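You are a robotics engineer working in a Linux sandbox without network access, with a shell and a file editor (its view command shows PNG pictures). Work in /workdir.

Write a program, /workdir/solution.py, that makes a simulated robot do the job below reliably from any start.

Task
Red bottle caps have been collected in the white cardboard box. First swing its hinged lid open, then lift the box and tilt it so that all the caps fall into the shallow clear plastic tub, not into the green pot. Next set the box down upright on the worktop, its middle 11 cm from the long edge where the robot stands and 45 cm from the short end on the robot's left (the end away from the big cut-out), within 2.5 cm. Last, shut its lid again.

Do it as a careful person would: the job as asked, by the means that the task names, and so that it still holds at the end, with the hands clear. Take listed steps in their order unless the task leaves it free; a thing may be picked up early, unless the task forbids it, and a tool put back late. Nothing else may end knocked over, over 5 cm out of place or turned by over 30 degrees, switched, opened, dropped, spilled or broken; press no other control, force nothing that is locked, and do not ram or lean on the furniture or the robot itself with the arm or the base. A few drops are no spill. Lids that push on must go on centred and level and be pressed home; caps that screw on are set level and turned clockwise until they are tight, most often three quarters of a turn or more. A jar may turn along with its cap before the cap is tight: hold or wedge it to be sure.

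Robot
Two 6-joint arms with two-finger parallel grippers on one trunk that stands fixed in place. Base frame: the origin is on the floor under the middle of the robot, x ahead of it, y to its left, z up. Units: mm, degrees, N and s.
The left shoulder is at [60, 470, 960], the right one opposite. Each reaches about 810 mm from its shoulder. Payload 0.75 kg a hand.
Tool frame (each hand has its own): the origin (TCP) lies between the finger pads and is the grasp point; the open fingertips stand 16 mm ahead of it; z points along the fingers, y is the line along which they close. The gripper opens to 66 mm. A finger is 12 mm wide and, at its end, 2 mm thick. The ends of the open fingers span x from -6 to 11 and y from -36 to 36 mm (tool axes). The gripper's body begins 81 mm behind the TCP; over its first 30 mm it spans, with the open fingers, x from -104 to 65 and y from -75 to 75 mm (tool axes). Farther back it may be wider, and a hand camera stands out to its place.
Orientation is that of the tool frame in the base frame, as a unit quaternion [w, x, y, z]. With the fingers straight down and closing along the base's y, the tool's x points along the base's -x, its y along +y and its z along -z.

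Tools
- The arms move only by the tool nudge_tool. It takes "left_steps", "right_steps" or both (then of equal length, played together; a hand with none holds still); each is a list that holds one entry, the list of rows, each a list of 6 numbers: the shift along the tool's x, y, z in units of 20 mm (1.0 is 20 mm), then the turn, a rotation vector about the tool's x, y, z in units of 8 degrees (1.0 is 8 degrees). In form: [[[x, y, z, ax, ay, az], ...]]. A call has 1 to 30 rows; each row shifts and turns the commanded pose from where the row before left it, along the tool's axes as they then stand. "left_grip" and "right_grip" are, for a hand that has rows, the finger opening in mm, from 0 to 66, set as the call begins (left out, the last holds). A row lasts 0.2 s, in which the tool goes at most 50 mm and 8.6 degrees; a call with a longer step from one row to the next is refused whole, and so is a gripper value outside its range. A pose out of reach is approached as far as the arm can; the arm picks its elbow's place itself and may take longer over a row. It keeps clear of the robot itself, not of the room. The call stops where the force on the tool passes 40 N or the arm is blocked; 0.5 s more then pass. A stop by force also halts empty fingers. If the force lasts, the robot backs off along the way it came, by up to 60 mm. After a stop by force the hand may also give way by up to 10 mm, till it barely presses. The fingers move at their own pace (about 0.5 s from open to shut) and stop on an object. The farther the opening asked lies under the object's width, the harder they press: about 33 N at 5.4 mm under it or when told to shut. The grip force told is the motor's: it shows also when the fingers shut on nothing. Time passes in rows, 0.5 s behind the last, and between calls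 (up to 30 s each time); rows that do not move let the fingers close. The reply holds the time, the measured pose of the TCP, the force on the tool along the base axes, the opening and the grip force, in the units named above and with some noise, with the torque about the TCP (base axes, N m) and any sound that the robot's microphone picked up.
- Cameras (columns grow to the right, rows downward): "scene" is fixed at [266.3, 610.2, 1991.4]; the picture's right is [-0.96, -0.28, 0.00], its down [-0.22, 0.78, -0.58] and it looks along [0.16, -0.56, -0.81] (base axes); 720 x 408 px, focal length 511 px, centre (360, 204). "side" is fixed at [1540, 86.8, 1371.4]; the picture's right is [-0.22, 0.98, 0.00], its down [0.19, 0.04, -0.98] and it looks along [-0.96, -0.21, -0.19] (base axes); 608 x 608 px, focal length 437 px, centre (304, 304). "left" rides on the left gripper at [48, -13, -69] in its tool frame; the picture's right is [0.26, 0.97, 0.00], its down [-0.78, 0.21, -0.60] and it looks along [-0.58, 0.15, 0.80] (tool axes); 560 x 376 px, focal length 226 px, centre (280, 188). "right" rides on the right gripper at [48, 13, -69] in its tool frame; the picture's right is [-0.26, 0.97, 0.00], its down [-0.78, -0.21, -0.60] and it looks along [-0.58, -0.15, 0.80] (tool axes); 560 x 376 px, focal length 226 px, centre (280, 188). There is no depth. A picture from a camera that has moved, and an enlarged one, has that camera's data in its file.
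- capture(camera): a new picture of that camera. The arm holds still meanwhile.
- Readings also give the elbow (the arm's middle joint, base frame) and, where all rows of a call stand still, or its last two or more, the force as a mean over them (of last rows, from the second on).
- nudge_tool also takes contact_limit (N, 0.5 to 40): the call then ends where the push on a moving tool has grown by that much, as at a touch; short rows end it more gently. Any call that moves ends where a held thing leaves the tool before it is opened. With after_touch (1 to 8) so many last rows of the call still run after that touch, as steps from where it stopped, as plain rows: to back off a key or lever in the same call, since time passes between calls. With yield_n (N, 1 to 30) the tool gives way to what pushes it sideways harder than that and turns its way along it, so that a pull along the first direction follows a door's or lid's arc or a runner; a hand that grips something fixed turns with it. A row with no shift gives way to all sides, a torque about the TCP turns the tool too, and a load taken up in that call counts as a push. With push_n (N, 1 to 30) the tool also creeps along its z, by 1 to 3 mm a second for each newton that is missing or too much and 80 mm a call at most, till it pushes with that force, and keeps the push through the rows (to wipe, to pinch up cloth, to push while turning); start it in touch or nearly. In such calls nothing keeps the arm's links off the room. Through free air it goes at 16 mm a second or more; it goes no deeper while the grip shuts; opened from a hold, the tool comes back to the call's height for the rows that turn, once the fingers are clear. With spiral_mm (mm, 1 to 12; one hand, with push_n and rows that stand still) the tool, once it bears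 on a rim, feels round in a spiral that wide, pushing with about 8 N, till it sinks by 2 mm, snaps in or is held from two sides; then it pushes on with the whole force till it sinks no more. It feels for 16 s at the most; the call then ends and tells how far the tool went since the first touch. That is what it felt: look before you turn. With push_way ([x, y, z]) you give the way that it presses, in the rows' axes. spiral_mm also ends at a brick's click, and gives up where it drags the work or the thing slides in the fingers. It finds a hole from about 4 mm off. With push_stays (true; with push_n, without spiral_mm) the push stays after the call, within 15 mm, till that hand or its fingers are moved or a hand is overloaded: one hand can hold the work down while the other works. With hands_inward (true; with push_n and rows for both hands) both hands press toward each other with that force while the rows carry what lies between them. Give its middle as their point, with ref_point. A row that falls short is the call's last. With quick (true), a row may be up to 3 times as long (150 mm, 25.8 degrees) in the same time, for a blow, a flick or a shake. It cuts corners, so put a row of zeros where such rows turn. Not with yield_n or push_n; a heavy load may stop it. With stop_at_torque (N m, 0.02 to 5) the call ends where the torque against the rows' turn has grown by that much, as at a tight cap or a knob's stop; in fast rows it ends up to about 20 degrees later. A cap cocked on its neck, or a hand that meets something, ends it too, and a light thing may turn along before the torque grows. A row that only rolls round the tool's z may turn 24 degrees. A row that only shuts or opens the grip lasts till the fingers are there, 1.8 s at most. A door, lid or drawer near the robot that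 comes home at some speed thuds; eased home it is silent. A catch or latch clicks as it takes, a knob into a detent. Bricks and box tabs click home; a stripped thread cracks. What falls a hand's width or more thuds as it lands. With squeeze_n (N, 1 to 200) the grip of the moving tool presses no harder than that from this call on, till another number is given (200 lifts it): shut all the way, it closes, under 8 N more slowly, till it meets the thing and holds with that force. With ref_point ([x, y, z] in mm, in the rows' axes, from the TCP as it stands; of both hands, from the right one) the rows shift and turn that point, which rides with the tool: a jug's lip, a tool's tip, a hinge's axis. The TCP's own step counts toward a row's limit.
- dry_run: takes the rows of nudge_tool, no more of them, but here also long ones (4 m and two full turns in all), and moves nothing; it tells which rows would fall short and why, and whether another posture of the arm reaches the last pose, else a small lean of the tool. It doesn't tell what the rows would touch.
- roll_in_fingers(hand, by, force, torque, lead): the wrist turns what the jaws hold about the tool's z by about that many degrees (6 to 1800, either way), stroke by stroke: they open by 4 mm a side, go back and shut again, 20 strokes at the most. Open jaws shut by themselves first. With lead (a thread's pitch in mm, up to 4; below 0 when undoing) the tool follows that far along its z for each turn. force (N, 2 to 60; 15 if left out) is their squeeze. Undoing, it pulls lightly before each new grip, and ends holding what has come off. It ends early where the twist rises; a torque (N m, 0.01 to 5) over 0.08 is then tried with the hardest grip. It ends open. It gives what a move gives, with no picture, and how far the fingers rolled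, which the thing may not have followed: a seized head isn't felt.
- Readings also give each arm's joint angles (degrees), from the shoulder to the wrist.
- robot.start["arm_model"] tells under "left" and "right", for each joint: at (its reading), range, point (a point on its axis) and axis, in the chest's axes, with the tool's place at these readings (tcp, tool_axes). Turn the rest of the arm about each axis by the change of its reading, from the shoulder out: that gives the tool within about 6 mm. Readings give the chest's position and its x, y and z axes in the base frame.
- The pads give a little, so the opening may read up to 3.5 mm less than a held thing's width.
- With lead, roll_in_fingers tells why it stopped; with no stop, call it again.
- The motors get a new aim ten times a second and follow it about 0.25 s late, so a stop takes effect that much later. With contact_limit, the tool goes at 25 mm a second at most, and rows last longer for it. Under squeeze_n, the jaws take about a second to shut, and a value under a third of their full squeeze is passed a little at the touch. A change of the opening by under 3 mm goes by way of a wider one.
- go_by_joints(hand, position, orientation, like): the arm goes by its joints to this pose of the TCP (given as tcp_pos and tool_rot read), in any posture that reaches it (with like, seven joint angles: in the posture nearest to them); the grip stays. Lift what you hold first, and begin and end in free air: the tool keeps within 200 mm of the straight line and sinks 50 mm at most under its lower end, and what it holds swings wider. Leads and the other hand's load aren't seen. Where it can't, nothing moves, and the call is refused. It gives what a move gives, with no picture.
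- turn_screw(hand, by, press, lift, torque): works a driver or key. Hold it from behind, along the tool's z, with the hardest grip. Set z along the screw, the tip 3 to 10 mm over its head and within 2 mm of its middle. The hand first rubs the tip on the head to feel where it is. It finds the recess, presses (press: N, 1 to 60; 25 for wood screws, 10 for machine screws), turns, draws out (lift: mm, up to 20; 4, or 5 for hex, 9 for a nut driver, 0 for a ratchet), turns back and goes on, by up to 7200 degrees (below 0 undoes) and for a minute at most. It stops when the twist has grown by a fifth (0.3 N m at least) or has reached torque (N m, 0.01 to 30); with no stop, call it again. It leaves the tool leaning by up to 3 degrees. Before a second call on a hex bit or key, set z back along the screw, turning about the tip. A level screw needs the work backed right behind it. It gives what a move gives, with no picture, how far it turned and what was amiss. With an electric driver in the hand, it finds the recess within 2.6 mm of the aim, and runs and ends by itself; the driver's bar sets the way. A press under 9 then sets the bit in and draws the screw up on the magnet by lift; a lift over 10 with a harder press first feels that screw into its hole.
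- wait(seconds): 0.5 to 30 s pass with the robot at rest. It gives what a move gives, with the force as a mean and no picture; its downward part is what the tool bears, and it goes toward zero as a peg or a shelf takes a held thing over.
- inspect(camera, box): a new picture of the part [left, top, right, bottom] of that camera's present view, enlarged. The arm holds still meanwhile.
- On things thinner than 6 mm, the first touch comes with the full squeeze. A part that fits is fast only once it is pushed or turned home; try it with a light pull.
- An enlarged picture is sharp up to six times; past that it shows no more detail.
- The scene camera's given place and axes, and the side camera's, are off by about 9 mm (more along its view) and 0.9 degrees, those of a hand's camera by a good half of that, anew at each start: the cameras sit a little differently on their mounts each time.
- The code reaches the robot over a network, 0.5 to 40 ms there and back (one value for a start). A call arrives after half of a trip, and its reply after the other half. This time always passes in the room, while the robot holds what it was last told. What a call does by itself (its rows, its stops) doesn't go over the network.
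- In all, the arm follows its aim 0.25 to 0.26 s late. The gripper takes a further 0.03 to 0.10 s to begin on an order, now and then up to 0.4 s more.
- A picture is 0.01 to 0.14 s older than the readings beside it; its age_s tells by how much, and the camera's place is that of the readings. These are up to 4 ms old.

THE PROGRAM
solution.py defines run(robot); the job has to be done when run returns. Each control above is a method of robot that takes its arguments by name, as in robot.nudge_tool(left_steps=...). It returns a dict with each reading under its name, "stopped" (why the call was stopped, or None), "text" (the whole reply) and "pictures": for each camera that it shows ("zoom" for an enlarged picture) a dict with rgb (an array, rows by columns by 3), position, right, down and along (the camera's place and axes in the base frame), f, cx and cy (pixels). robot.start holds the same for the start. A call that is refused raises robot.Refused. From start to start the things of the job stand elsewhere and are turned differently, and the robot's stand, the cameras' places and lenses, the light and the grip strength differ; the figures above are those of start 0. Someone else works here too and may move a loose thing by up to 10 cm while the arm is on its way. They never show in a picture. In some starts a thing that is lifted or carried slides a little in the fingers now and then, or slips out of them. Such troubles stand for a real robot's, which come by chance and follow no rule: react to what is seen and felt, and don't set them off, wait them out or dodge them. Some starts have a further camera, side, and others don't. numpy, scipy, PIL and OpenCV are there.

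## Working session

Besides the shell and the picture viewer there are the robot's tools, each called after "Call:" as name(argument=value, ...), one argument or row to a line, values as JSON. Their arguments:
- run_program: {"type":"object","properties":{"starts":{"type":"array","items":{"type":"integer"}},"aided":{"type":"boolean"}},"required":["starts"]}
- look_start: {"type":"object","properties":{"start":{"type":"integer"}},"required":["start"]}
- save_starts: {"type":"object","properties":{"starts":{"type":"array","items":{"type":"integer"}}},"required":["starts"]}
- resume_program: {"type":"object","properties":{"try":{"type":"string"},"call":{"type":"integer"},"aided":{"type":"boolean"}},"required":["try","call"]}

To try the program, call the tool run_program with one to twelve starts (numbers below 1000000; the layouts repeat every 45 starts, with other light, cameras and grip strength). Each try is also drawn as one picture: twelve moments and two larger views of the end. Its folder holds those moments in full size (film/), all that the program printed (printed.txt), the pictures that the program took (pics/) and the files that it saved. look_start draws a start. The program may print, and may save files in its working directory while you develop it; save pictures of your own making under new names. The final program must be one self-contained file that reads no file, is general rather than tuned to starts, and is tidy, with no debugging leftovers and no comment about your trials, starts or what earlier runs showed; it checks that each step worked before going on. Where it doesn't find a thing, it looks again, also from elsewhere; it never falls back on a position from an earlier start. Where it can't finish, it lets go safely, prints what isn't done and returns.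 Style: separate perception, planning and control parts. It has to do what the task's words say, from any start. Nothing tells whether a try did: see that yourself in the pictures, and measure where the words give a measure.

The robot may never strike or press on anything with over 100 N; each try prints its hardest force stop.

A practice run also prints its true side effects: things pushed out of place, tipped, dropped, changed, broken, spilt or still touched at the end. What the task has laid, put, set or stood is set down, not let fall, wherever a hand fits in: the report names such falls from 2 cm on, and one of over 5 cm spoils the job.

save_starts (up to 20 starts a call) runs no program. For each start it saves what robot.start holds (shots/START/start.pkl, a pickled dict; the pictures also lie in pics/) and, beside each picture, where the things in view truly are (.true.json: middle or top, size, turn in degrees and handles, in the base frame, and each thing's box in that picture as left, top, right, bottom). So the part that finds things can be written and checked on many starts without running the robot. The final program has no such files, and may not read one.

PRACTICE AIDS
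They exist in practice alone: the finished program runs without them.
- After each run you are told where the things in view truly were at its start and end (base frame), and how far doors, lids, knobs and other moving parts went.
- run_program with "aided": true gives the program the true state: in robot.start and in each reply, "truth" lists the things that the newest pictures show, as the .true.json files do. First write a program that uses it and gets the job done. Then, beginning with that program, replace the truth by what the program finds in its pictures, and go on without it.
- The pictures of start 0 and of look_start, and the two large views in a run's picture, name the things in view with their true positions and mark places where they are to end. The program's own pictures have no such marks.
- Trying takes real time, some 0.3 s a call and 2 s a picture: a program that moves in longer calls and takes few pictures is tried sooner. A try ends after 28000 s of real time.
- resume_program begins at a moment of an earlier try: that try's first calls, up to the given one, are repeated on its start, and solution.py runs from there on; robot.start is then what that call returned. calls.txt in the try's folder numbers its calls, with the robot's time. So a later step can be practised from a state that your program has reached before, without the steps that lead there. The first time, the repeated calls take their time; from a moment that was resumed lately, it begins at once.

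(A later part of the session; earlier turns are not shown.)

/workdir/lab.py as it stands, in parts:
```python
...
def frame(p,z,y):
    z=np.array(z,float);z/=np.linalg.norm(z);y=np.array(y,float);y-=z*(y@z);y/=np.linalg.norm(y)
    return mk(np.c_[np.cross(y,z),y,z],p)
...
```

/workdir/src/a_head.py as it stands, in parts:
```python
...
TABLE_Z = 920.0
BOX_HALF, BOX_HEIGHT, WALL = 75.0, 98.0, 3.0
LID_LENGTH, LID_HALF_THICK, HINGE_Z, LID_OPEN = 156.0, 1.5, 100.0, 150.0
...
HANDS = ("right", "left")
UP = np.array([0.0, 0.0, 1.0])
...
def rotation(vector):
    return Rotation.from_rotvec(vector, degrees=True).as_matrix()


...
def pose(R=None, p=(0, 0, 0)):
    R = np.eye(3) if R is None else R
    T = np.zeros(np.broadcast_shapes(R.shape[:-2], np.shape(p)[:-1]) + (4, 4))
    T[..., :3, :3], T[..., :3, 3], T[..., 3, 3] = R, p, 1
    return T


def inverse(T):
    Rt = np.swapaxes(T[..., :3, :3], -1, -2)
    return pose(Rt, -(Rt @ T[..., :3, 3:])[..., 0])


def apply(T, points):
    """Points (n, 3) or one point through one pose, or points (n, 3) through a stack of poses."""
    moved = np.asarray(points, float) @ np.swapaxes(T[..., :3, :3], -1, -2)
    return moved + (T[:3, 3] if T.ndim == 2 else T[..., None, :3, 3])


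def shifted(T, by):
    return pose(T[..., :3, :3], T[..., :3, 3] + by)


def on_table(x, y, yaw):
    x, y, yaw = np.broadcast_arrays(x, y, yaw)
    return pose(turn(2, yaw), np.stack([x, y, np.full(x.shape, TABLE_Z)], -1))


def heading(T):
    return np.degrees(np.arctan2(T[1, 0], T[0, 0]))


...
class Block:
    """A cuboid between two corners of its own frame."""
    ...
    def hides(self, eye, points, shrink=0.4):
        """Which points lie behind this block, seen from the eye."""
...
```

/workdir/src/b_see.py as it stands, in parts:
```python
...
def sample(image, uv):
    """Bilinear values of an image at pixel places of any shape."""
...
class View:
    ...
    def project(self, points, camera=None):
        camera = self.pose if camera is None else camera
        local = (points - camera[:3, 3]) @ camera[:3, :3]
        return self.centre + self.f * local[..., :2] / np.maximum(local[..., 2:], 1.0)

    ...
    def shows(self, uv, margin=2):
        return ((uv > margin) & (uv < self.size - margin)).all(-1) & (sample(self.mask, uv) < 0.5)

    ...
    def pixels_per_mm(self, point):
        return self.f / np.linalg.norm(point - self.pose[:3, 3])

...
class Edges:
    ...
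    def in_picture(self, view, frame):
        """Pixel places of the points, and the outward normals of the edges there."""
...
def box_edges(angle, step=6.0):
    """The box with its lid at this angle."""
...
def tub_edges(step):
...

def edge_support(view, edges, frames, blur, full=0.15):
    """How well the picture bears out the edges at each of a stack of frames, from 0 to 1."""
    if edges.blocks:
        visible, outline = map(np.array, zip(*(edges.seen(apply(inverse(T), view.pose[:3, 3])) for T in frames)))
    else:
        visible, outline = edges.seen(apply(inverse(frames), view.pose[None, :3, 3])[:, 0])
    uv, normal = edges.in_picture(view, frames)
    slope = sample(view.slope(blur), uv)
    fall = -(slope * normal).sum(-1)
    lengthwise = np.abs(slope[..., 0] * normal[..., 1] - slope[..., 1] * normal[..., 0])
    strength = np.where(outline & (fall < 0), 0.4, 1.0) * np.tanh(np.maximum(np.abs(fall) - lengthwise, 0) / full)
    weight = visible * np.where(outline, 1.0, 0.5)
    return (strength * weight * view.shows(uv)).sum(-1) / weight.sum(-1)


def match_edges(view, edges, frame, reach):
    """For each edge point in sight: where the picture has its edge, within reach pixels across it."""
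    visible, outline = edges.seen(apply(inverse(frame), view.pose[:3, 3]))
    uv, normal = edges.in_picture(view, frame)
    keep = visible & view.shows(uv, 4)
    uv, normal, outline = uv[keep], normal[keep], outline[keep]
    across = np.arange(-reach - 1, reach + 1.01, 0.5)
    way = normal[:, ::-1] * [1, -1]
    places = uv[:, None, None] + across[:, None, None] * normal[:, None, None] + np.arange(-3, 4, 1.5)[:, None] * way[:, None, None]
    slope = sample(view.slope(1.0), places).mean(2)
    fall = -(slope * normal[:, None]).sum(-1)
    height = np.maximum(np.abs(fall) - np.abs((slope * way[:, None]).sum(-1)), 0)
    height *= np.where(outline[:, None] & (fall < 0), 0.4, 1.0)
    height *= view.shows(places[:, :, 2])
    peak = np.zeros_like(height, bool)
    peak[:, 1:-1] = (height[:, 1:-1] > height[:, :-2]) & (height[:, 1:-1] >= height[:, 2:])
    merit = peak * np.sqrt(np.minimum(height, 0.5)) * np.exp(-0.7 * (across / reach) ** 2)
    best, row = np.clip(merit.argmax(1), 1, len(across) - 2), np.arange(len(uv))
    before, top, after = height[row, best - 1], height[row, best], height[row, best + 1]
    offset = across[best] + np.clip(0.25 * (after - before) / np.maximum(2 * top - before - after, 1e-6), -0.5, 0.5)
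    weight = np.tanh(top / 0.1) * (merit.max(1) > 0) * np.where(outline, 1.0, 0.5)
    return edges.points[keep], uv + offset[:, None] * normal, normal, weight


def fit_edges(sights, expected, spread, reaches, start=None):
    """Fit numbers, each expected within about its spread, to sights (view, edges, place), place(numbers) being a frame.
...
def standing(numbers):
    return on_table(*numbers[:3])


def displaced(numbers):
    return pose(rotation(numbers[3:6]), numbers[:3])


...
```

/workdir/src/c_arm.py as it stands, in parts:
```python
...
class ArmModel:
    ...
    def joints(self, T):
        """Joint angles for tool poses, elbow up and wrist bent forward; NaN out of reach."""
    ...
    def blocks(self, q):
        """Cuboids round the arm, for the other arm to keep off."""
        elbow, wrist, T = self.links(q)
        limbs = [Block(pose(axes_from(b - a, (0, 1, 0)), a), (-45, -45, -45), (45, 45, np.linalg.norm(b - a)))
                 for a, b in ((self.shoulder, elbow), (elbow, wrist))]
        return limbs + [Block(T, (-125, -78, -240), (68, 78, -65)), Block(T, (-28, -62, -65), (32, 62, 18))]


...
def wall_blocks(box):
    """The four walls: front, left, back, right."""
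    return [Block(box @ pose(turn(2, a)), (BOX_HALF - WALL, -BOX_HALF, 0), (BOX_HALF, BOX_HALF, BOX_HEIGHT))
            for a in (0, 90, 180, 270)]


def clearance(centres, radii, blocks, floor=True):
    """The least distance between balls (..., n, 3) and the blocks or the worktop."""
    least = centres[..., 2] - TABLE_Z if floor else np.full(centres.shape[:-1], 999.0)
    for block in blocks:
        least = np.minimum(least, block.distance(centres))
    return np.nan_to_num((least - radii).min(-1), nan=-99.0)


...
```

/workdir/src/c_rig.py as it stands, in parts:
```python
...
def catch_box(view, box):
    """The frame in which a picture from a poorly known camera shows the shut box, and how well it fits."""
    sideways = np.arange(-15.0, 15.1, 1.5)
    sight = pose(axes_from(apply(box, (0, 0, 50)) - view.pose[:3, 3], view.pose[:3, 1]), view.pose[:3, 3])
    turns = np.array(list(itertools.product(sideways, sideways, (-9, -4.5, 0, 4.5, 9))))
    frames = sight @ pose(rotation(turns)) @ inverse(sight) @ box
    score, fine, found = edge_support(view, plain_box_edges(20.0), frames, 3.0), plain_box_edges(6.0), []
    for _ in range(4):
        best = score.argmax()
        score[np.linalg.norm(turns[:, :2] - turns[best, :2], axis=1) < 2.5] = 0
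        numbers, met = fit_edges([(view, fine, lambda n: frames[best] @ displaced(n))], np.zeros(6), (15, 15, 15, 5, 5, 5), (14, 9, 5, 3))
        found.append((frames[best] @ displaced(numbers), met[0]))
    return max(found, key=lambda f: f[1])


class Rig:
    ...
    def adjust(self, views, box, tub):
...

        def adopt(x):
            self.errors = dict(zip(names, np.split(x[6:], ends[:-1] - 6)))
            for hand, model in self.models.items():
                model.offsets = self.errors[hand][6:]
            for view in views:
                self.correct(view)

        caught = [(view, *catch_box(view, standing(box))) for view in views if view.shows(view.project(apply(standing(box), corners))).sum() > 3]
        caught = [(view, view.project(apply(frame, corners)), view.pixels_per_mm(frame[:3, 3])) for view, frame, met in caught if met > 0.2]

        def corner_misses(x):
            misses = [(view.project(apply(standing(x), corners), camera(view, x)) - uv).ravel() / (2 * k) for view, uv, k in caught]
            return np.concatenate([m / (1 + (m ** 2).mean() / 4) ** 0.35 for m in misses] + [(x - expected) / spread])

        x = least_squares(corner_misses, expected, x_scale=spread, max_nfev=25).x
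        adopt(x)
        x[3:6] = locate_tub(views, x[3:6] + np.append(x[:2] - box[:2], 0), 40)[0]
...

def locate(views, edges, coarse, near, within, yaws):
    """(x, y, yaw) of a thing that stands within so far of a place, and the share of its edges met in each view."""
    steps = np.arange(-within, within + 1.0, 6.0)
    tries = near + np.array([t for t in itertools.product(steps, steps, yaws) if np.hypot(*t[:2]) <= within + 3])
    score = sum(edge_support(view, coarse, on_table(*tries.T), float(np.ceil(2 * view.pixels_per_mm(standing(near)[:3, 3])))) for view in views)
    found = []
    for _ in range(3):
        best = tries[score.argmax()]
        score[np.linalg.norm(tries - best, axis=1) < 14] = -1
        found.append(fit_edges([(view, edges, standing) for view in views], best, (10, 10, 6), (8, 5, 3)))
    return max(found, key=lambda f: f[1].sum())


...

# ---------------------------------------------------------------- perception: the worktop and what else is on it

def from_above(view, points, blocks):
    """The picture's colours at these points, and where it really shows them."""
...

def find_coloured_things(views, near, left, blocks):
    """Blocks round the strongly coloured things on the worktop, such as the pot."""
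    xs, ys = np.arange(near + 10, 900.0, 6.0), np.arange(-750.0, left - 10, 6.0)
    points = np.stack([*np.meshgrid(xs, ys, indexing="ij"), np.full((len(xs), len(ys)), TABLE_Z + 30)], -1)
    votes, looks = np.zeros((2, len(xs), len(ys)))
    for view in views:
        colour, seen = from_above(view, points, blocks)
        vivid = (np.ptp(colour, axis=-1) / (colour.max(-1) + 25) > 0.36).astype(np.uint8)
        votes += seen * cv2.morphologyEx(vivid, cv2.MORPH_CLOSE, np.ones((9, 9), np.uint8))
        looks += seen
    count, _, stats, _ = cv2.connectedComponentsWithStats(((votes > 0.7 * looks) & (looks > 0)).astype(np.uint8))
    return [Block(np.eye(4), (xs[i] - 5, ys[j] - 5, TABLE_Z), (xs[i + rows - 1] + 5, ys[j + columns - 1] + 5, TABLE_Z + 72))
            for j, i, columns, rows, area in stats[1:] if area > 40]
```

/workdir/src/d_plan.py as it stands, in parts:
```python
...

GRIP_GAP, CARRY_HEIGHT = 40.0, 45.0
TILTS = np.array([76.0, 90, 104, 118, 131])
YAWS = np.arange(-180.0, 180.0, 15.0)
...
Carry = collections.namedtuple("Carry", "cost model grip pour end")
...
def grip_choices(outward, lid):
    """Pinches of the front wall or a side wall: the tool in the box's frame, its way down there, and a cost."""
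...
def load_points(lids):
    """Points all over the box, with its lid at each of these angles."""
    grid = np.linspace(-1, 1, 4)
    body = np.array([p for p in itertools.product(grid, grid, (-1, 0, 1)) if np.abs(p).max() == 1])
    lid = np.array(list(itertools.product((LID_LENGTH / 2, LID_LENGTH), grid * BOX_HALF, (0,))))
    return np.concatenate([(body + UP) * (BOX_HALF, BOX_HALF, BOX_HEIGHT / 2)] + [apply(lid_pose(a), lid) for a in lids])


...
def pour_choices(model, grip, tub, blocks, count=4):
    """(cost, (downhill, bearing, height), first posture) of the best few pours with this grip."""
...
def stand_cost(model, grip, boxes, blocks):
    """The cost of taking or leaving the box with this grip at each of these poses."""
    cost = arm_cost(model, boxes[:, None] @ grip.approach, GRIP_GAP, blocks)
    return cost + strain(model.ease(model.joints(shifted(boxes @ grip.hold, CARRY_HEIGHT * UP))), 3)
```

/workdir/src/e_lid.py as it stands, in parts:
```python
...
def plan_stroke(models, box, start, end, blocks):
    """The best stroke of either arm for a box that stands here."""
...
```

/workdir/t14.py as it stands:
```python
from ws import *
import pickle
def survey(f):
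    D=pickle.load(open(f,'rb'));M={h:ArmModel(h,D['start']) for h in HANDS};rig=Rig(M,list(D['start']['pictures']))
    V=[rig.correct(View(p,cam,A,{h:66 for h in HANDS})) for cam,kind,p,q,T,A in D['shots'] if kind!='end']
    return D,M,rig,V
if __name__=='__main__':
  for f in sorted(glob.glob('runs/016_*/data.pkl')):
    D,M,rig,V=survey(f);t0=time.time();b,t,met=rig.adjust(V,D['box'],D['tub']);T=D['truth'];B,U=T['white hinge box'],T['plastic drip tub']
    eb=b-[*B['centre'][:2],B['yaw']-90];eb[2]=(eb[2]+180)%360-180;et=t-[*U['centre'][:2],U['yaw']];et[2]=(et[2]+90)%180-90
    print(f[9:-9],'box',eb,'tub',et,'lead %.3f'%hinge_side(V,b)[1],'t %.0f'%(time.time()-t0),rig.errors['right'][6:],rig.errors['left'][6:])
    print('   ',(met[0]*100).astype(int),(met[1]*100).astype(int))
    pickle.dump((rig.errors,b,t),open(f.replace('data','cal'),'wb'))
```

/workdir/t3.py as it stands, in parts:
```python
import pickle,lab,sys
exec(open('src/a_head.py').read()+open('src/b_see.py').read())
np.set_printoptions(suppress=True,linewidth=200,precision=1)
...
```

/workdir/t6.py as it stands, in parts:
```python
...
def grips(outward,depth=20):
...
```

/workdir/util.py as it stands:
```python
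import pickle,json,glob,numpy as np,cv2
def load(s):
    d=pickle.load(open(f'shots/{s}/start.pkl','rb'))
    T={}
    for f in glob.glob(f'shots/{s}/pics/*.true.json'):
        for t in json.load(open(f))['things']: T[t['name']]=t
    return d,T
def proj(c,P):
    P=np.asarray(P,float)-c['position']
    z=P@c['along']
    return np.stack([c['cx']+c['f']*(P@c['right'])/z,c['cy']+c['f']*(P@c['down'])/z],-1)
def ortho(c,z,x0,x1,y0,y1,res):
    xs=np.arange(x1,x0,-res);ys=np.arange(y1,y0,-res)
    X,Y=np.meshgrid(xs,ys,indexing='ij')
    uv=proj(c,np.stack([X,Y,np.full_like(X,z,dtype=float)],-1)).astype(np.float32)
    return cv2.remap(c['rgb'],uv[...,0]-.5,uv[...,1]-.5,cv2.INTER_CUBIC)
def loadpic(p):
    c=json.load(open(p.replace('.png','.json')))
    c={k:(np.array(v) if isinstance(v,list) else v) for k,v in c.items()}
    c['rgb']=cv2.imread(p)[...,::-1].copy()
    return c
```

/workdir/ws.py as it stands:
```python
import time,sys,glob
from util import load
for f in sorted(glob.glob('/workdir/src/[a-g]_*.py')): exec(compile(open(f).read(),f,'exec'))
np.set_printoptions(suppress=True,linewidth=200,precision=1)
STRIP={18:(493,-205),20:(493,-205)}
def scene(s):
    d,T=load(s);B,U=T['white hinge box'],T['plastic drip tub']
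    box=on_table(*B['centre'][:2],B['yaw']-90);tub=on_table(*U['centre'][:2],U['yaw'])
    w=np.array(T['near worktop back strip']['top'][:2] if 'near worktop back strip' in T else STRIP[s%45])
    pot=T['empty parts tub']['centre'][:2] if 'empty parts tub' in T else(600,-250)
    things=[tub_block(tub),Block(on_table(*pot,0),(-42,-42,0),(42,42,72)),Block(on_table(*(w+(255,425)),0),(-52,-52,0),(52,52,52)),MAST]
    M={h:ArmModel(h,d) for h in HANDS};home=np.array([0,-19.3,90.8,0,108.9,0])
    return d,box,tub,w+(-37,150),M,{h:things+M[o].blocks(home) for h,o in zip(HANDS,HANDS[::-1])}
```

View /workdir/v/a.png

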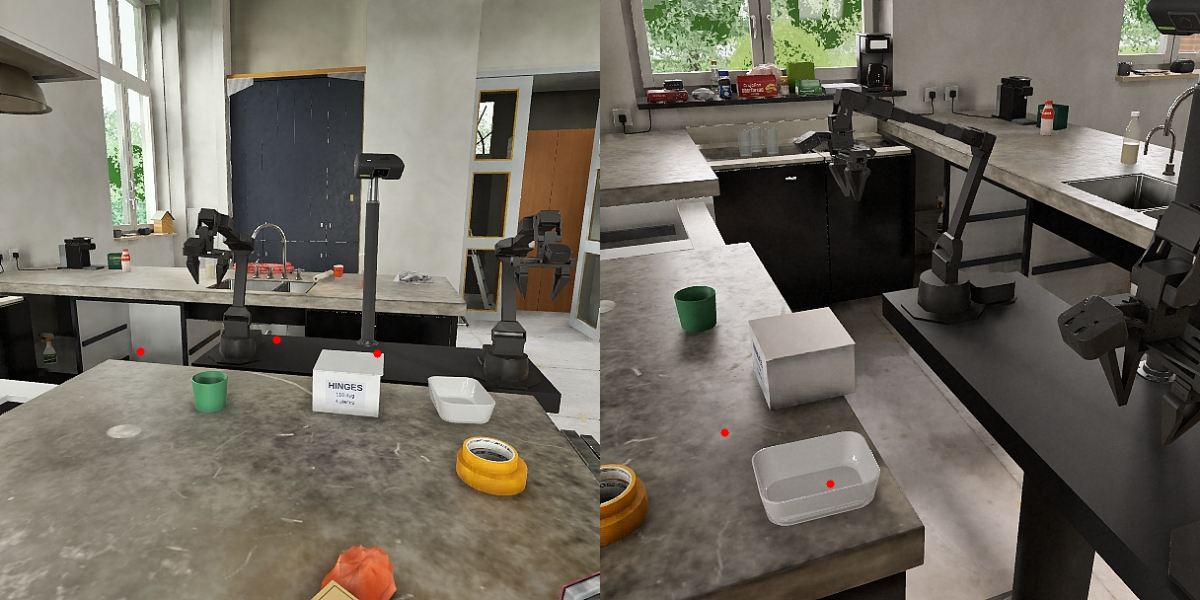

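```bash
cd /workdir && python3 - <<'E'
import re
s=open('src/b_see.py').read()
a=s.index('def edge_support');b=s.index('def match_edges')
s=s[:a]+'''def edge_strengths(view, edges, frames, blur):
    """For a stack of frames: how clear each edge point is in the picture (0 to 1), its weight and whether it is shown."""
    eyes = apply(inverse(frames), view.pose[None, :3, 3])[:, 0]
    visible, outline = edges.seen(eyes.mean(0) if edges.blocks else eyes)
    uv, normal = edges.in_picture(view, frames)
    slope = sample(view.slope(blur), uv)
    fall = -(slope * normal).sum(-1)
    lengthwise = np.abs(slope[..., 0] * normal[..., 1] - slope[..., 1] * normal[..., 0])
    strength = np.where(outline & (fall < 0), 0.4, 1.0) * np.tanh(np.maximum(np.abs(fall) - lengthwise, 0) / 0.15)
    return strength, visible * np.where(outline, 1.0, 0.5), view.shows(uv)


def edge_support(view, edges, frames, blur):
    """How well the picture bears out the edges at each of a stack of frames, from 0 to 1."""
    strength, weight, shown = edge_strengths(view, edges, frames, blur)
    return (strength * weight * shown).sum(-1) / weight.sum(-1)


def evidence(views, edges, frames, soft):
    """The edge points that the views bear out, less those that they should and don't; soft is the blur in mm."""
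    total = 0.0
    for view in views:
        blur = float(np.clip(np.round(soft * view.pixels_per_mm(frames[0, :3, 3])), 1, 8))
        strength, weight, shown = edge_strengths(view, edges, frames, blur)
        total = total + ((strength - 0.3) * weight * shown).sum(-1)
    return total


'''+s[b:]
open('src/b_see.py','w').write(s)

s=open('src/c_rig.py').read()
s=s.replace('''    sideways = np.arange(-15.0, 15.1, 1.5)
''','''    sideways, rolls = (np.linspace(-15, 15, 21), (-9, -4.5, 0, 4.5, 9)) if view.camera in HANDS else (np.linspace(-3, 3, 21), (0,))
''').replace('itertools.product(sideways, sideways, (-9, -4.5, 0, 4.5, 9))','itertools.product(sideways, sideways, rolls)')
s=s.replace('''axis=1) < 2.5] = 0
        numbers, met''','''axis=1) < sideways[-1] / 6] = 0
        numbers, met''')
s=s.replace('''        caught = [(view, *catch_box(view, standing(box))) for view in views if view.shows(view.project(apply(standing(box), corners))).sum() > 3]
''','''        shown = [view.shows(view.project(apply(standing(box), corners))).sum() for view in views]
        caught = [(view, *catch_box(view, standing(box))) for view, n in zip(views, shown) if n > (3 if view.camera in HANDS else 5)]
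''')
a=s.index('def locate(');b=s.index('# ---------------------------------------------------------------- perception: the worktop')
s=s[:a]+'''# ---------------------------------------------------------------- perception: following the box and the tub

Sighting = collections.namedtuple("Sighting", "frame lid evidence met")


def numbers_of(frame):
    return np.array([*frame[:2, 3], heading(frame)])


def locate(views, edges, coarse, near, within, yaws):
    """(x, y, yaw) of a thing that stands within so far of a place, and the share of its edges met in each view."""
    steps = 6.0 * np.arange(-(within // 6), within // 6 + 1)
    shifts = np.array([t for t in itertools.product(steps, steps) if np.hypot(*t) <= within + 3])
    tries = np.array([near + np.column_stack([shifts, np.full(len(shifts), yaw)]) for yaw in yaws])
    score = np.concatenate([evidence(views, coarse, on_table(*group.T), 2.0) for group in tries])
    tries, found = tries.reshape(-1, 3), []
    for _ in range(3):
        best = tries[score.argmax()]
        score[np.linalg.norm(tries - best, axis=1) < 14] = -np.inf
        found.append(fit_edges([(view, edges, standing) for view in views], best, (10, 10, 6), (8, 5, 3)))
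    return max(found, key=lambda f: evidence(views, edges, standing(f[0])[None], 0.8)[0])


def locate_tub(views, near, within, yaws=(-8, 0, 8)):
    return locate(views, tub_edges(6.0), tub_edges(22.0), near, within, yaws)


def lid_angle(views, box, angles, soft):
    angles = np.unique(np.clip(np.round(angles), 0, LID_OPEN))
    return angles[np.argmax([evidence(views, box_edges(angle), box[None], soft)[0] for angle in angles])]


def sighting(views, place, numbers, spread, lid):
    """The box and its lid, fitted in turn from a near guess."""
    fitted = np.array(numbers, float)
    for angles, soft, reaches in ((np.arange(0, LID_OPEN + 1, 2), 2.0, (6, 4)), (None, 0.8, (3, 2))):
        lid = lid_angle(views, place(fitted), lid + np.arange(-4, 5) if angles is None else angles, soft)
        fitted, met = fit_edges([(view, box_edges(lid), place) for view in views], numbers, spread, reaches, fitted)
    return Sighting(place(fitted), lid, evidence(views, box_edges(lid), place(fitted)[None], 0.8)[0], met)


def locate_box(views, near, lids, within, yaws):
    """The standing box within so far of a frame, its lid thought to be near one of these angles."""
    found = [locate(views, box_edges(lid), box_edges(lid, 16.0), numbers_of(near), within, yaws)[0] for lid in lids]
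    return max((sighting(views, standing, numbers, (8, 8, 5), lid) for numbers, lid in zip(found, lids)), key=lambda s: s.evidence)


def locate_held_box(views, expected, grip, lid):
    """The box in the hand, which may have slid along the pinched wall or turned in it."""
    steps = np.arange(-18.0, 19.0, 4.5)
    tries = np.array([(x, 0, z, 0, a, 0) for x in steps for z in steps for a in np.arange(-21.0, 22.0, 3.0)])

    def place(numbers):
        return expected @ grip @ displaced(numbers) @ inverse(grip)

    score = evidence(views, box_edges(lid, 16.0), expected @ grip @ pose(rotation(tries[:, 3:]), tries[:, :3]) @ inverse(grip), 2.0)
    spread, found = (10, 3, 10, 2, 8, 2), []
    for start in (np.zeros(6), tries[score.argmax()]):
        numbers, _ = fit_edges([(view, box_edges(lid), place) for view in views], start, spread, (8, 5))
        found.append(sighting(views, place, numbers, spread, lid))
    return max(found, key=lambda s: s.evidence)


def reds(rgb):
    red, green, blue = np.moveaxis(rgb.astype(np.float32), -1, 0)
    return (red > 45) & (green < 0.55 * red) & (blue < 0.6 * red) & (green - blue < 0.2 * red)


def red_inside(view, box):
    """The red area (mm^2) seen through the box's opening, and which points over its floor are in sight."""
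    rim = apply(box, [(x, y, BOX_HEIGHT) for x, y in np.array([(1, 1), (1, -1), (-1, -1), (-1, 1)]) * (BOX_HALF - WALL)])
    opening = np.zeros(view.mask.shape, np.uint8)
    cv2.fillConvexPoly(opening, np.clip(view.project(rim), -9000, 9000).astype(np.int32), 1)
    red = cv2.morphologyEx((reds(view.rgb) & (opening > 0)).astype(np.uint8), cv2.MORPH_OPEN, np.ones((2, 2), np.uint8))
    return red.sum() / view.pixels_per_mm(box[:3, 3]) ** 2, floor_in_sight(view.pose[:3, 3], box) & view.shows(view.project(apply(box, FLOOR)))


FLOOR = np.array([(x, y, 18.0) for x in np.linspace(-50, 50, 5) for y in np.linspace(-50, 50, 5)])


def floor_in_sight(eye, box):
    return ~np.any([wall.hides(eye, apply(box, FLOOR)) for wall in wall_blocks(box)], axis=0)


'''+s[b:]
a=s.index('def find_coloured_things')
s=s[:a]+'''def vivid(rgb):
    """Where the colour is green or strong, unlike the worktop's."""
    red, green, blue = np.moveaxis(rgb + 8, -1, 0)
    return (green > 1.22 * red) & (green > 1.08 * blue) | (np.ptp(rgb, axis=-1) > 0.5 * (rgb.max(-1) + 25))


def find_things(views, test, xs, ys, height, blocks):
    """Blocks round what passes a test of colour, at this height over the worktop, in most views that show it."""
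    points = np.stack([*np.meshgrid(xs, ys, indexing="ij"), np.full((len(xs), len(ys)), TABLE_Z + height / 2)], -1)
    votes, looks = np.zeros((2, len(xs), len(ys)))
    for view in views:
        colour, seen = from_above(view, points, blocks)
        votes += seen * cv2.morphologyEx(test(colour).astype(np.uint8), cv2.MORPH_CLOSE, np.ones((9, 9), np.uint8))
        looks += seen
    stats = cv2.connectedComponentsWithStats((votes > 0.6 * looks).astype(np.uint8))[2]
    return [Block(np.eye(4), (xs[i] - 5, ys[j] - 5, TABLE_Z), (xs[i + rows - 1] + 5, ys[j + columns - 1] + 5, TABLE_Z + height))
            for j, i, columns, rows, area in stats[1:] if area > 40]


def find_obstacles(views, near, left, blocks):
    return find_things(views, vivid, np.arange(near + 10, 900.0, 6.0), np.arange(-750.0, left - 10, 6.0), 72.0, blocks)
'''
open('src/c_rig.py','w').write(s)
s=open('t15.py').read().replace('find_coloured_things','find_obstacles');open('t15.py','w').write(s)
s=open('t14.py').read().replace("rig.errors['left'][6:])","rig.errors['left'][6:],rig.errors['side'][3:])");open('t14.py','w').write(s)
E
python3 t14.py; python3 t15.py
```

```text
start0 box [ 2.5 -4.7 -0.5] tub [ 3.5 -3.9 -1. ] lead 0.320 t 3 [ 0.8  0.2 -0.2 -3.8  0.2  2. ] [-0.2  0.2  0.1 -0.7 -2.1 -2.7] [-0.1  0.8 -0.2]
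    [58 44 71  0 59 53 59 57 58 69 63 58 52 69 63 58 43 40 45] [59 47 12 43 35 48 40  0 58 46 63  0 26 52 22 44 38 38 53]
start10 box [ 7.8  8.4 -0. ] tub [5.8 8.2 0.5] lead 0.336 t 4 [-0.4  0.1 -0.4  3.5 -3.  -0.2] [-0.5  0.4 -0.5  3.7  0.2  0.8] [-0.5 -0.5 -1.2]
    [65 59 45 49 56 50 55 55 64 59 55 54 57 65 61 60 35 38 24] [50 48 33 33 52 31 33 37 25 44 61 47 70 41 32 65 62 56 33]
start16 box [ 0.4 -1.8 -0. ] tub [ 0.6 -0.1  0.2] lead 0.429 t 3 [ 0.8  0.  -0.  -2.1 -0.4  0.1] [ 1.1  0.  -0.3 -2.5  1.2  2.4] [ 0.5 -0.3 -0.1]
    [60 53 43 41 62 65 63 58 57 67 57 56 52 78 55 80 38 32  0] [54 50 17 18 45 53 35 46  0  0 27 30 40 33  0 28 39 38 27]
start18 box [2.7 0.2 0.8] tub [1.7 2.5 0.1] lead 0.371 t 4 [ 0.9  0.3 -0.4 -2.7 -0.5  2.7] [-1.5  0.6 -1.2  4.9  1.4 -3.1] [-0.   0.5 -0.3]
    [52  0 57  0 59 56 68 55 81 54 55 48 48 50 67 53 26 32  0] [37 52  0 55 41  0  0 34 26  0  9 21  0  0  0  0 38 48 31]
start28 box [ 2.8 -4.1 -0.6] tub [ 4.3 -3.6  0.1] lead 0.368 t 4 [-2.7 -0.5  0.4  4.7  0.9 -2.9] [ 1.1 -0.  -0.3 -3.8 -0.8  0.8] [0.6 0.2 0.1]
    [55 45 59 49 61 53 62 55 55 60 59 61 59 73 59 57 46 42 41] [67 52 34 36 43 33 26  0 16 28 39 14 46 44 27 30 46 46 30]
start32 box [ 1.5 -3.4 -0.3] tub [ 2.6 -3.4 -0.4] lead 0.433 t 4 [-1.3  0.1 -0.1  2.1  1.4 -3.3] [ 0.8 -0.  -0.1 -2.7 -0.4  0.3] [ 0.3 -0.1 -0. ]
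    [55 56 49 43 49 50 83 55 58 52 49 59 77 71 64 66 49 49 48] [51 49 41 42 37 43 30 54 40 45 27 29 52 11 53 64 54 59 34]
start42 box [ 2.1 -9.2 -0.9] tub [ 5.  -8.1 -0.4] lead 0.260 t 4 [-1.2 -0.2  0.3  0.1  2.3  0.1] [ 0.8  0.1 -0.5 -4.2 -1.  -0.2] [-0.2  1.   0.2]
    [64 60 43 37 47 70 52 50 32 63 62 58 67 61 62 59  0 47 37] [51 42 47 45 36 50 48 20  1  0 31 32 31 30 20 31 37 40 58]
start5 box [0.4 2.4 0.3] tub [-2.2  1.8  0.2] lead 0.256 t 4 [ 1.1 -0.2  0.3 -2.5 -0.6 -6.4] [ 0.7  0.3 -0.2 -0.9  2.  -2. ] [ 1.1 -0.7  0.3]
    [54 58 58 50 52 65 62 46 55 64 43 49 44 60 63 57 12 33 27] [64 53 15 55 43 48 56 53 41 25  6  3 62 48  0 50 62 49 41]
start73 box [ 3.3 -3.5 -0.4] tub [ 3.4 -2.8  0.3] lead 0.302 t 4 [-2.5 -0.5  0.4  4.8  0.7 -2.6] [ 1.2 -0.1 -0.2 -3.8 -0.8  0.2] [-0.2  0.3  0. ]
    [60  0 43 59 53 56 61 66 51 54 64 61 61 65 69 58 34 48 51] [ 0 42 67 59 51 47  0  0  8 30 47 23 59 53 41 25 46 65 32]
start89 box [ 3.  -2.5 -0. ] tub [ 2.9 -1.7 -0.3] lead 0.395 t 4 [ 0.1  0.1 -0.1 -1.5 -0.4  1.1] [ 0.8 -0.1  0.  -2.6 -0.6  0.7] [-0.1 -0.1 -0. ]
    [62 60 51 36 63 50 63 58 62 55 58 55 62 65 58 57 45 56 47] [42 38 54 57 48 32 76 38 20 56 58 63 31 56 64 34 69 44 46]
start0 near -129.5 left 601.0 clear 0.42 t 1.0 [650.0, -318.0, 955.0] [798. 270.] [(657.0, -336.0, 124.0, 166.0), (774.0, 261.0, 94.0, 100.0)]
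start10 near -130.0 left 605.0 clear 0.32 t 1.0 [697.0, -470.0, 955.0] [698.  70.] [(685.0, 69.0, 94.0, 100.0), (721.0, -474.0, 130.0, 190.0)]
start16 near -129.0 left 604.5 clear 0.49 t 0.8 [500.0, -276.0, 955.0] [648. 320.] [(517.0, -294.0, 124.00000000000006, 178.0), (616.0, 297.0, 106.0, 148.0)]
start18 near -128.0 left 605.5 clear 0.29 t 1.0 [600.0, -380.0, 955.0] [748 220] [(606.0, -396.0, 118.0, 130.0), (762.0, 225.0, 130.0, 124.0)]
start28 near -126.0 left 602.5 clear 0.37 t 1.1 [662.0, -420.0, 955.0] [848. 120.] [(675.0, -438.0, 112.0, 178.0), (843.0, 102.0, 124.0, 106.0)]
start32 near -130.5 left 603.5 clear 0.28 t 0.8 [470.0, -270.0, 955.0] [648. 270.] [(475.0, -291.0, 111.99999999999994, 172.0), (643.0, 240.0, 100.0, 118.0)]
start42 near -127.1 left 602.5 clear 0.41 t 1.0 [585.0, -370.0, 955.0] [698. 170.] [(598.0, -399.0, 118.0, 184.0), (682.0, 153.0, 106.0, 100.0)]
start5 near -127.1 left 607.0 clear 0.41 t 1.1 [649.0, -520.0, 955.0] [648.  20.] [(621.0, 24.0, 100.0, 106.0), (660.0, -522.0, 130.0, 166.0)]
start73 near -126.0 left 602.5 clear 0.39 t 1.2 [662.0, -420.0, 955.0] [848. 120.] [(678.0, -432.0, 130.0, 166.0), (816.0, 123.0, 70.0, 124.0)]
start89 near -130.1 left 603.5 clear 0.35 t 1.2 [600.0, -520.0, 955.0] [648.  20.] [(615.0, -537.0, 124.0, 172.0), (621.0, 6.0, 64.0, 82.0)]
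```

```bash
cd /workdir && cat >> src/d_plan.py <<'E'


def free_stands(box, goal, near, blocks):
    """Places and turns at which the box could stand for a moment, so that the hand can take a new grip."""
    places = [box[:2, 3], goal, (box[:2, 3] + goal) / 2] + [goal + (x, y) for x in (20, 90) for y in (-200, -100, 0, 100)]
    stands = np.concatenate([on_table(max(x, near + 85), y, YAWS) for x, y in places])
    return stands[stand_room(stands, blocks) > 15]


def stand_room(stands, blocks):
    return clearance(apply(stands, load_points((LID_OPEN,))), 0.0, blocks, floor=False)


class CarryPlanner:
    """Finds the cheapest chain of grips that empties the box and brings it to one of the goal poses."""

    def __init__(self, models, lid, tub, goals, goal_costs, blocks):
        self.grips = [(model, grip) for model in models for grip in grip_choices(model.outward, lid)]
        self.tub, self.goals, self.goal_costs, self.blocks, self.pours = tub, goals, goal_costs, blocks, {}

    def stand_costs(self, stands):
        return np.array([grip.cost / 2 + stand_cost(model, grip, stands, self.blocks[model.hand]) for model, grip in self.grips])

    def pour_costs(self, wanted):
        for i in set(np.flatnonzero(wanted)) - set(self.pours):
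            model, grip = self.grips[i]
            self.pours[i] = pour_choices(model, grip, self.tub, self.blocks[model.hand])
        return np.array([self.pours[i][0][0] if self.pours.get(i) else np.inf for i in range(len(self.grips))])

    def first_leg(self, box, stops, full):
        """The first carry of the cheapest chain that may set the box down at these stops on the way."""
        stands = np.concatenate([self.goals, stops])
        here, there = self.stand_costs(box[None])[:, 0], self.stand_costs(stands)
        pour = self.pour_costs(full & np.isfinite(there.min(1) if len(stops) else here))
        emptied, filled = np.append(self.goal_costs, np.full(len(stops), np.inf)), np.full(len(stands), np.inf)
        for _ in range(2 if len(stops) else 0):
            ahead = (there + emptied).min(1)
            filled = np.minimum(filled, REGRIP + (there + np.minimum(ahead + pour, (there + filled).min(1))[:, None]).min(0))
            emptied = np.minimum(emptied, REGRIP + (there + ahead[:, None]).min(0))
        costs = here[:, None] + there + np.array([filled + 0 * there, emptied + pour[:, None]] if full else [emptied + 0 * there])
        costs = np.nan_to_num(costs, nan=np.inf, posinf=np.inf)
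        for _ in range(60):
            pouring, i, k = np.unravel_index(costs.argmin(), costs.shape)
            if not np.isfinite(costs.min()):
                break
            model, grip = self.grips[i]
            start, end = model.joints(shifted(np.array([box, stands[k]]) @ grip.hold, CARRY_HEIGHT * UP))
            way = functools.partial(carry_route, model, grip.hold, blocks=self.blocks[model.hand])
            pours = [p for p in self.pours[i] if way(start, p[2]) is not None] if pouring else [(0, None, start)]
            if not pours:
                costs[1, i] = np.inf
            elif way(pours[0][2], end) is not None:
                return Carry(costs.min(), model, grip, pours[0][1], stands[k])
            else:
                costs[pouring, i, k] = np.inf
        return Carry(np.inf, None, None, None, None)

    def plan(self, box, stops, full):
        direct = self.first_leg(box, stops[:0], full)
        if direct.cost < self.goal_costs.min() + 2.5:
            return direct
        return min(direct, self.first_leg(box, stops, full), key=lambda c: c.cost)
E
sed -i 's/^GRIP_GAP, CARRY_HEIGHT = 40.0, 45.0/GRIP_GAP, CARRY_HEIGHT, REGRIP = 40.0, 45.0, 0.8/' src/d_plan.py
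cat >> src/e_lid.py <<'E'


def plan_opening(models, box, lid, blocks):
    """The best stroke that opens the lid further; one that takes it all the way counts for more."""
    start = 0 if lid < 3 else 5 * round(lid / 5)
    strokes = [(plan_stroke(models, box, start, end, blocks), extra) for end, extra in ((142, 0.0), (100, 0.4), (60, 0.6)) if end > start + 12]
    return min(strokes, key=lambda s: s[0].cost + s[1])[0]
E
cat > t16.py <<'E'
from ws import *
for s in (map(int,sys.argv[1:]) if len(sys.argv)>1 else range(45)):
    d,box,tub,goal,M,BL=scene(s);t0=time.time()
    goals=on_table(*goal,YAWS);gc=np.array([plan_stroke(M.values(),g,150,0,BL).cost for g in goals])
    P=CarryPlanner(M.values(),150,tub,goals,gc,BL);full=True;out=[];o=plan_opening(M.values(),box,0,BL).cost
    for _ in range(4):
        c=P.plan(box,free_stands(box,goal,goal[0]-92,BL['left']),full)
        if c.model is None: out.append('NONE');break
        out.append(f'{c.model.hand[0]} {c.cost:.1f} {c.pour} {numbers_of(c.end)-[*goal,0]}')
        box=c.end;full&=c.pour is None
        if not full and np.linalg.norm(box[:2,3]-goal)<1 and np.isfinite(gc[np.argmin(abs((YAWS-heading(box)+180)%360-180))]): break
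    print(s,'open %.1f'%o,' | '.join(out),round(time.time()-t0),flush=True)
E
timeout 560 python3 t16.py 2>&1 | grep -v Warn
```

```text
  costs = here[:, None] + there + np.array([filled + 0 * there, emptied + pour[:, None]] if full else [emptied + 0 * there])
0 open 0.6 l 0.9 [-58.  50.  20.] [  0.   0. 105.] 4
1 open 0.1 r 0.9 [ 45. 270.  45.] [   0.    0. -165.] 2
2 open 0.1 r 1.1 [-32. 200.  45.] [  0.   0. 105.] 3
3 open 0.2 l 1.0 [ 58. 230.  20.] [  0.   0. 150.] 3
4 open 0.1 l 0.8 [ 58. 240.  20.] [  0.   0. 165.] 2
5 open 0.2 r 0.7 [-58. 170.  20.] [   0.    0. -165.] 3
6 open 0.2 l 0.9 [ 58. 240.  20.] [  0.   0. 150.] 3
7 open 0.2 r 0.9 [-58. 150.  20.] [  0.   0. 135.] 3
8 open 0.2 r 1.5 None [  0.   0. -90.] | l 0.5 [ 45. 190.  20.] [   0.    0. -105.] 8
9 open 0.2 r 0.7 [-58. 170.  20.] [   0.    0. -165.] 3
10 open inf r 1.1 [-70. 270.  20.] [ 0.  0. 90.] 1
11 open 0.1 r 1.5 [-45. 170.  45.] [  0.   0. 135.] 2
12 open 1.5 r 1.3 [ 20. 280.  45.] [  0.   0. 105.] 1
13 open 1.5 l 2.3 [-58.  40.  20.] [ 0.  0. 90.] 1
14 open 0.2 r 1.3 [ 45. 280.  45.] [   0.    0. -135.] 2
15 open 0.1 r 1.0 [-45. 200.  45.] [  0.   0. 105.] 2
16 open 0.2 l 0.8 [ 58. 220.  20.] [   0.    0. -180.] 3
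17 open 0.2 r 0.6 [-58. 170.  20.] [   0.    0. -165.] 3
18 open 3.0 NONE 8
19 open 0.1 r 0.9 [ 45. 270.  45.] [   0.    0. -180.] 2
20 open 0.1 r 2.0 [-32. 170.  45.] [   0.    0. -150.] 1
21 open 0.1 l 0.9 [ 58. 250.  20.] [   0.    0. -165.] 3
22 open 0.2 l 0.8 [ 58. 230.  20.] [   0.    0. -120.] 3
23 open 0.2 l 0.8 [ 58. 220.  20.] [   0.    0. -180.] 2
24 open 0.2 l 0.9 [ 58. 230.  20.] [  0.   0. 135.] 3
25 open 0.2 r 0.9 [ 58. 270.  20.] [   0.    0. -165.] 2
26 open 0.2 l 1.0 [ 58. 230.  20.] [  0.   0. 150.] 3
27 open 0.2 l 1.1 [ 58. 240.  20.] [   0.    0. -180.] 3
28 open 0.3 r 3.8 None [ 20. 100. 165.] | l 2.7 [ 58. 260.  20.] [ 20. 100. 165.] | r 0.3 None [ 0.  0. 90.] 6
29 open 0.2 r 0.7 [ 58. 260.  20.] [   0.    0. -165.] 3
30 open 0.1 l 0.8 [-58. 130.  20.] [  0.   0. 135.] 3
31 open 0.1 r 0.9 [ 45. 270.  45.] [  0.   0. 135.] 3
32 open 0.9 l 0.4 [-45. 120.  20.] [ 0.  0. 15.] 3
33 open 0.1 r 1.9 [-32. 160.  45.] [  0.   0. 150.] 2
34 open 1.1 r 1.4 [-20. 200.  45.] [  0.   0. 105.] 2
35 open 0.1 r 0.9 [ 45. 270.  45.] [   0.    0. -180.] 3
36 open 0.1 l 2.1 [ 58. 250.  20.] [ 20. 100. 150.] | r 0.2 None [ 0.  0. 90.] 8
37 open 0.1 r 1.0 [ 45. 270.  45.] [   0.    0. -180.] 3
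38 open 0.2 l 1.8 [ 58. 250.  20.] [  0.   0. 165.] 2
39 open 0.1 l 1.9 [ 58. 230.  20.] [  0.   0. 165.] 2
40 open 0.2 r 1.5 [-32. 160.  45.] [  0.   0. 150.] 2
41 open 0.2 r 2.2 [-32. 160.  20.] [  0.   0. 150.] 2
42 open 1.5 r 2.7 None [ 20. 100.  15.] | l 2.0 [-58.  80.  45.] [ 0.  0. 60.] 10
43 open 2.5 l 0.5 [-45. 120.  20.] [0. 0. 0.] 2
44 open 0.1 r 0.6 [-45. 190.  20.] [ 0.  0. 90.] 4
```

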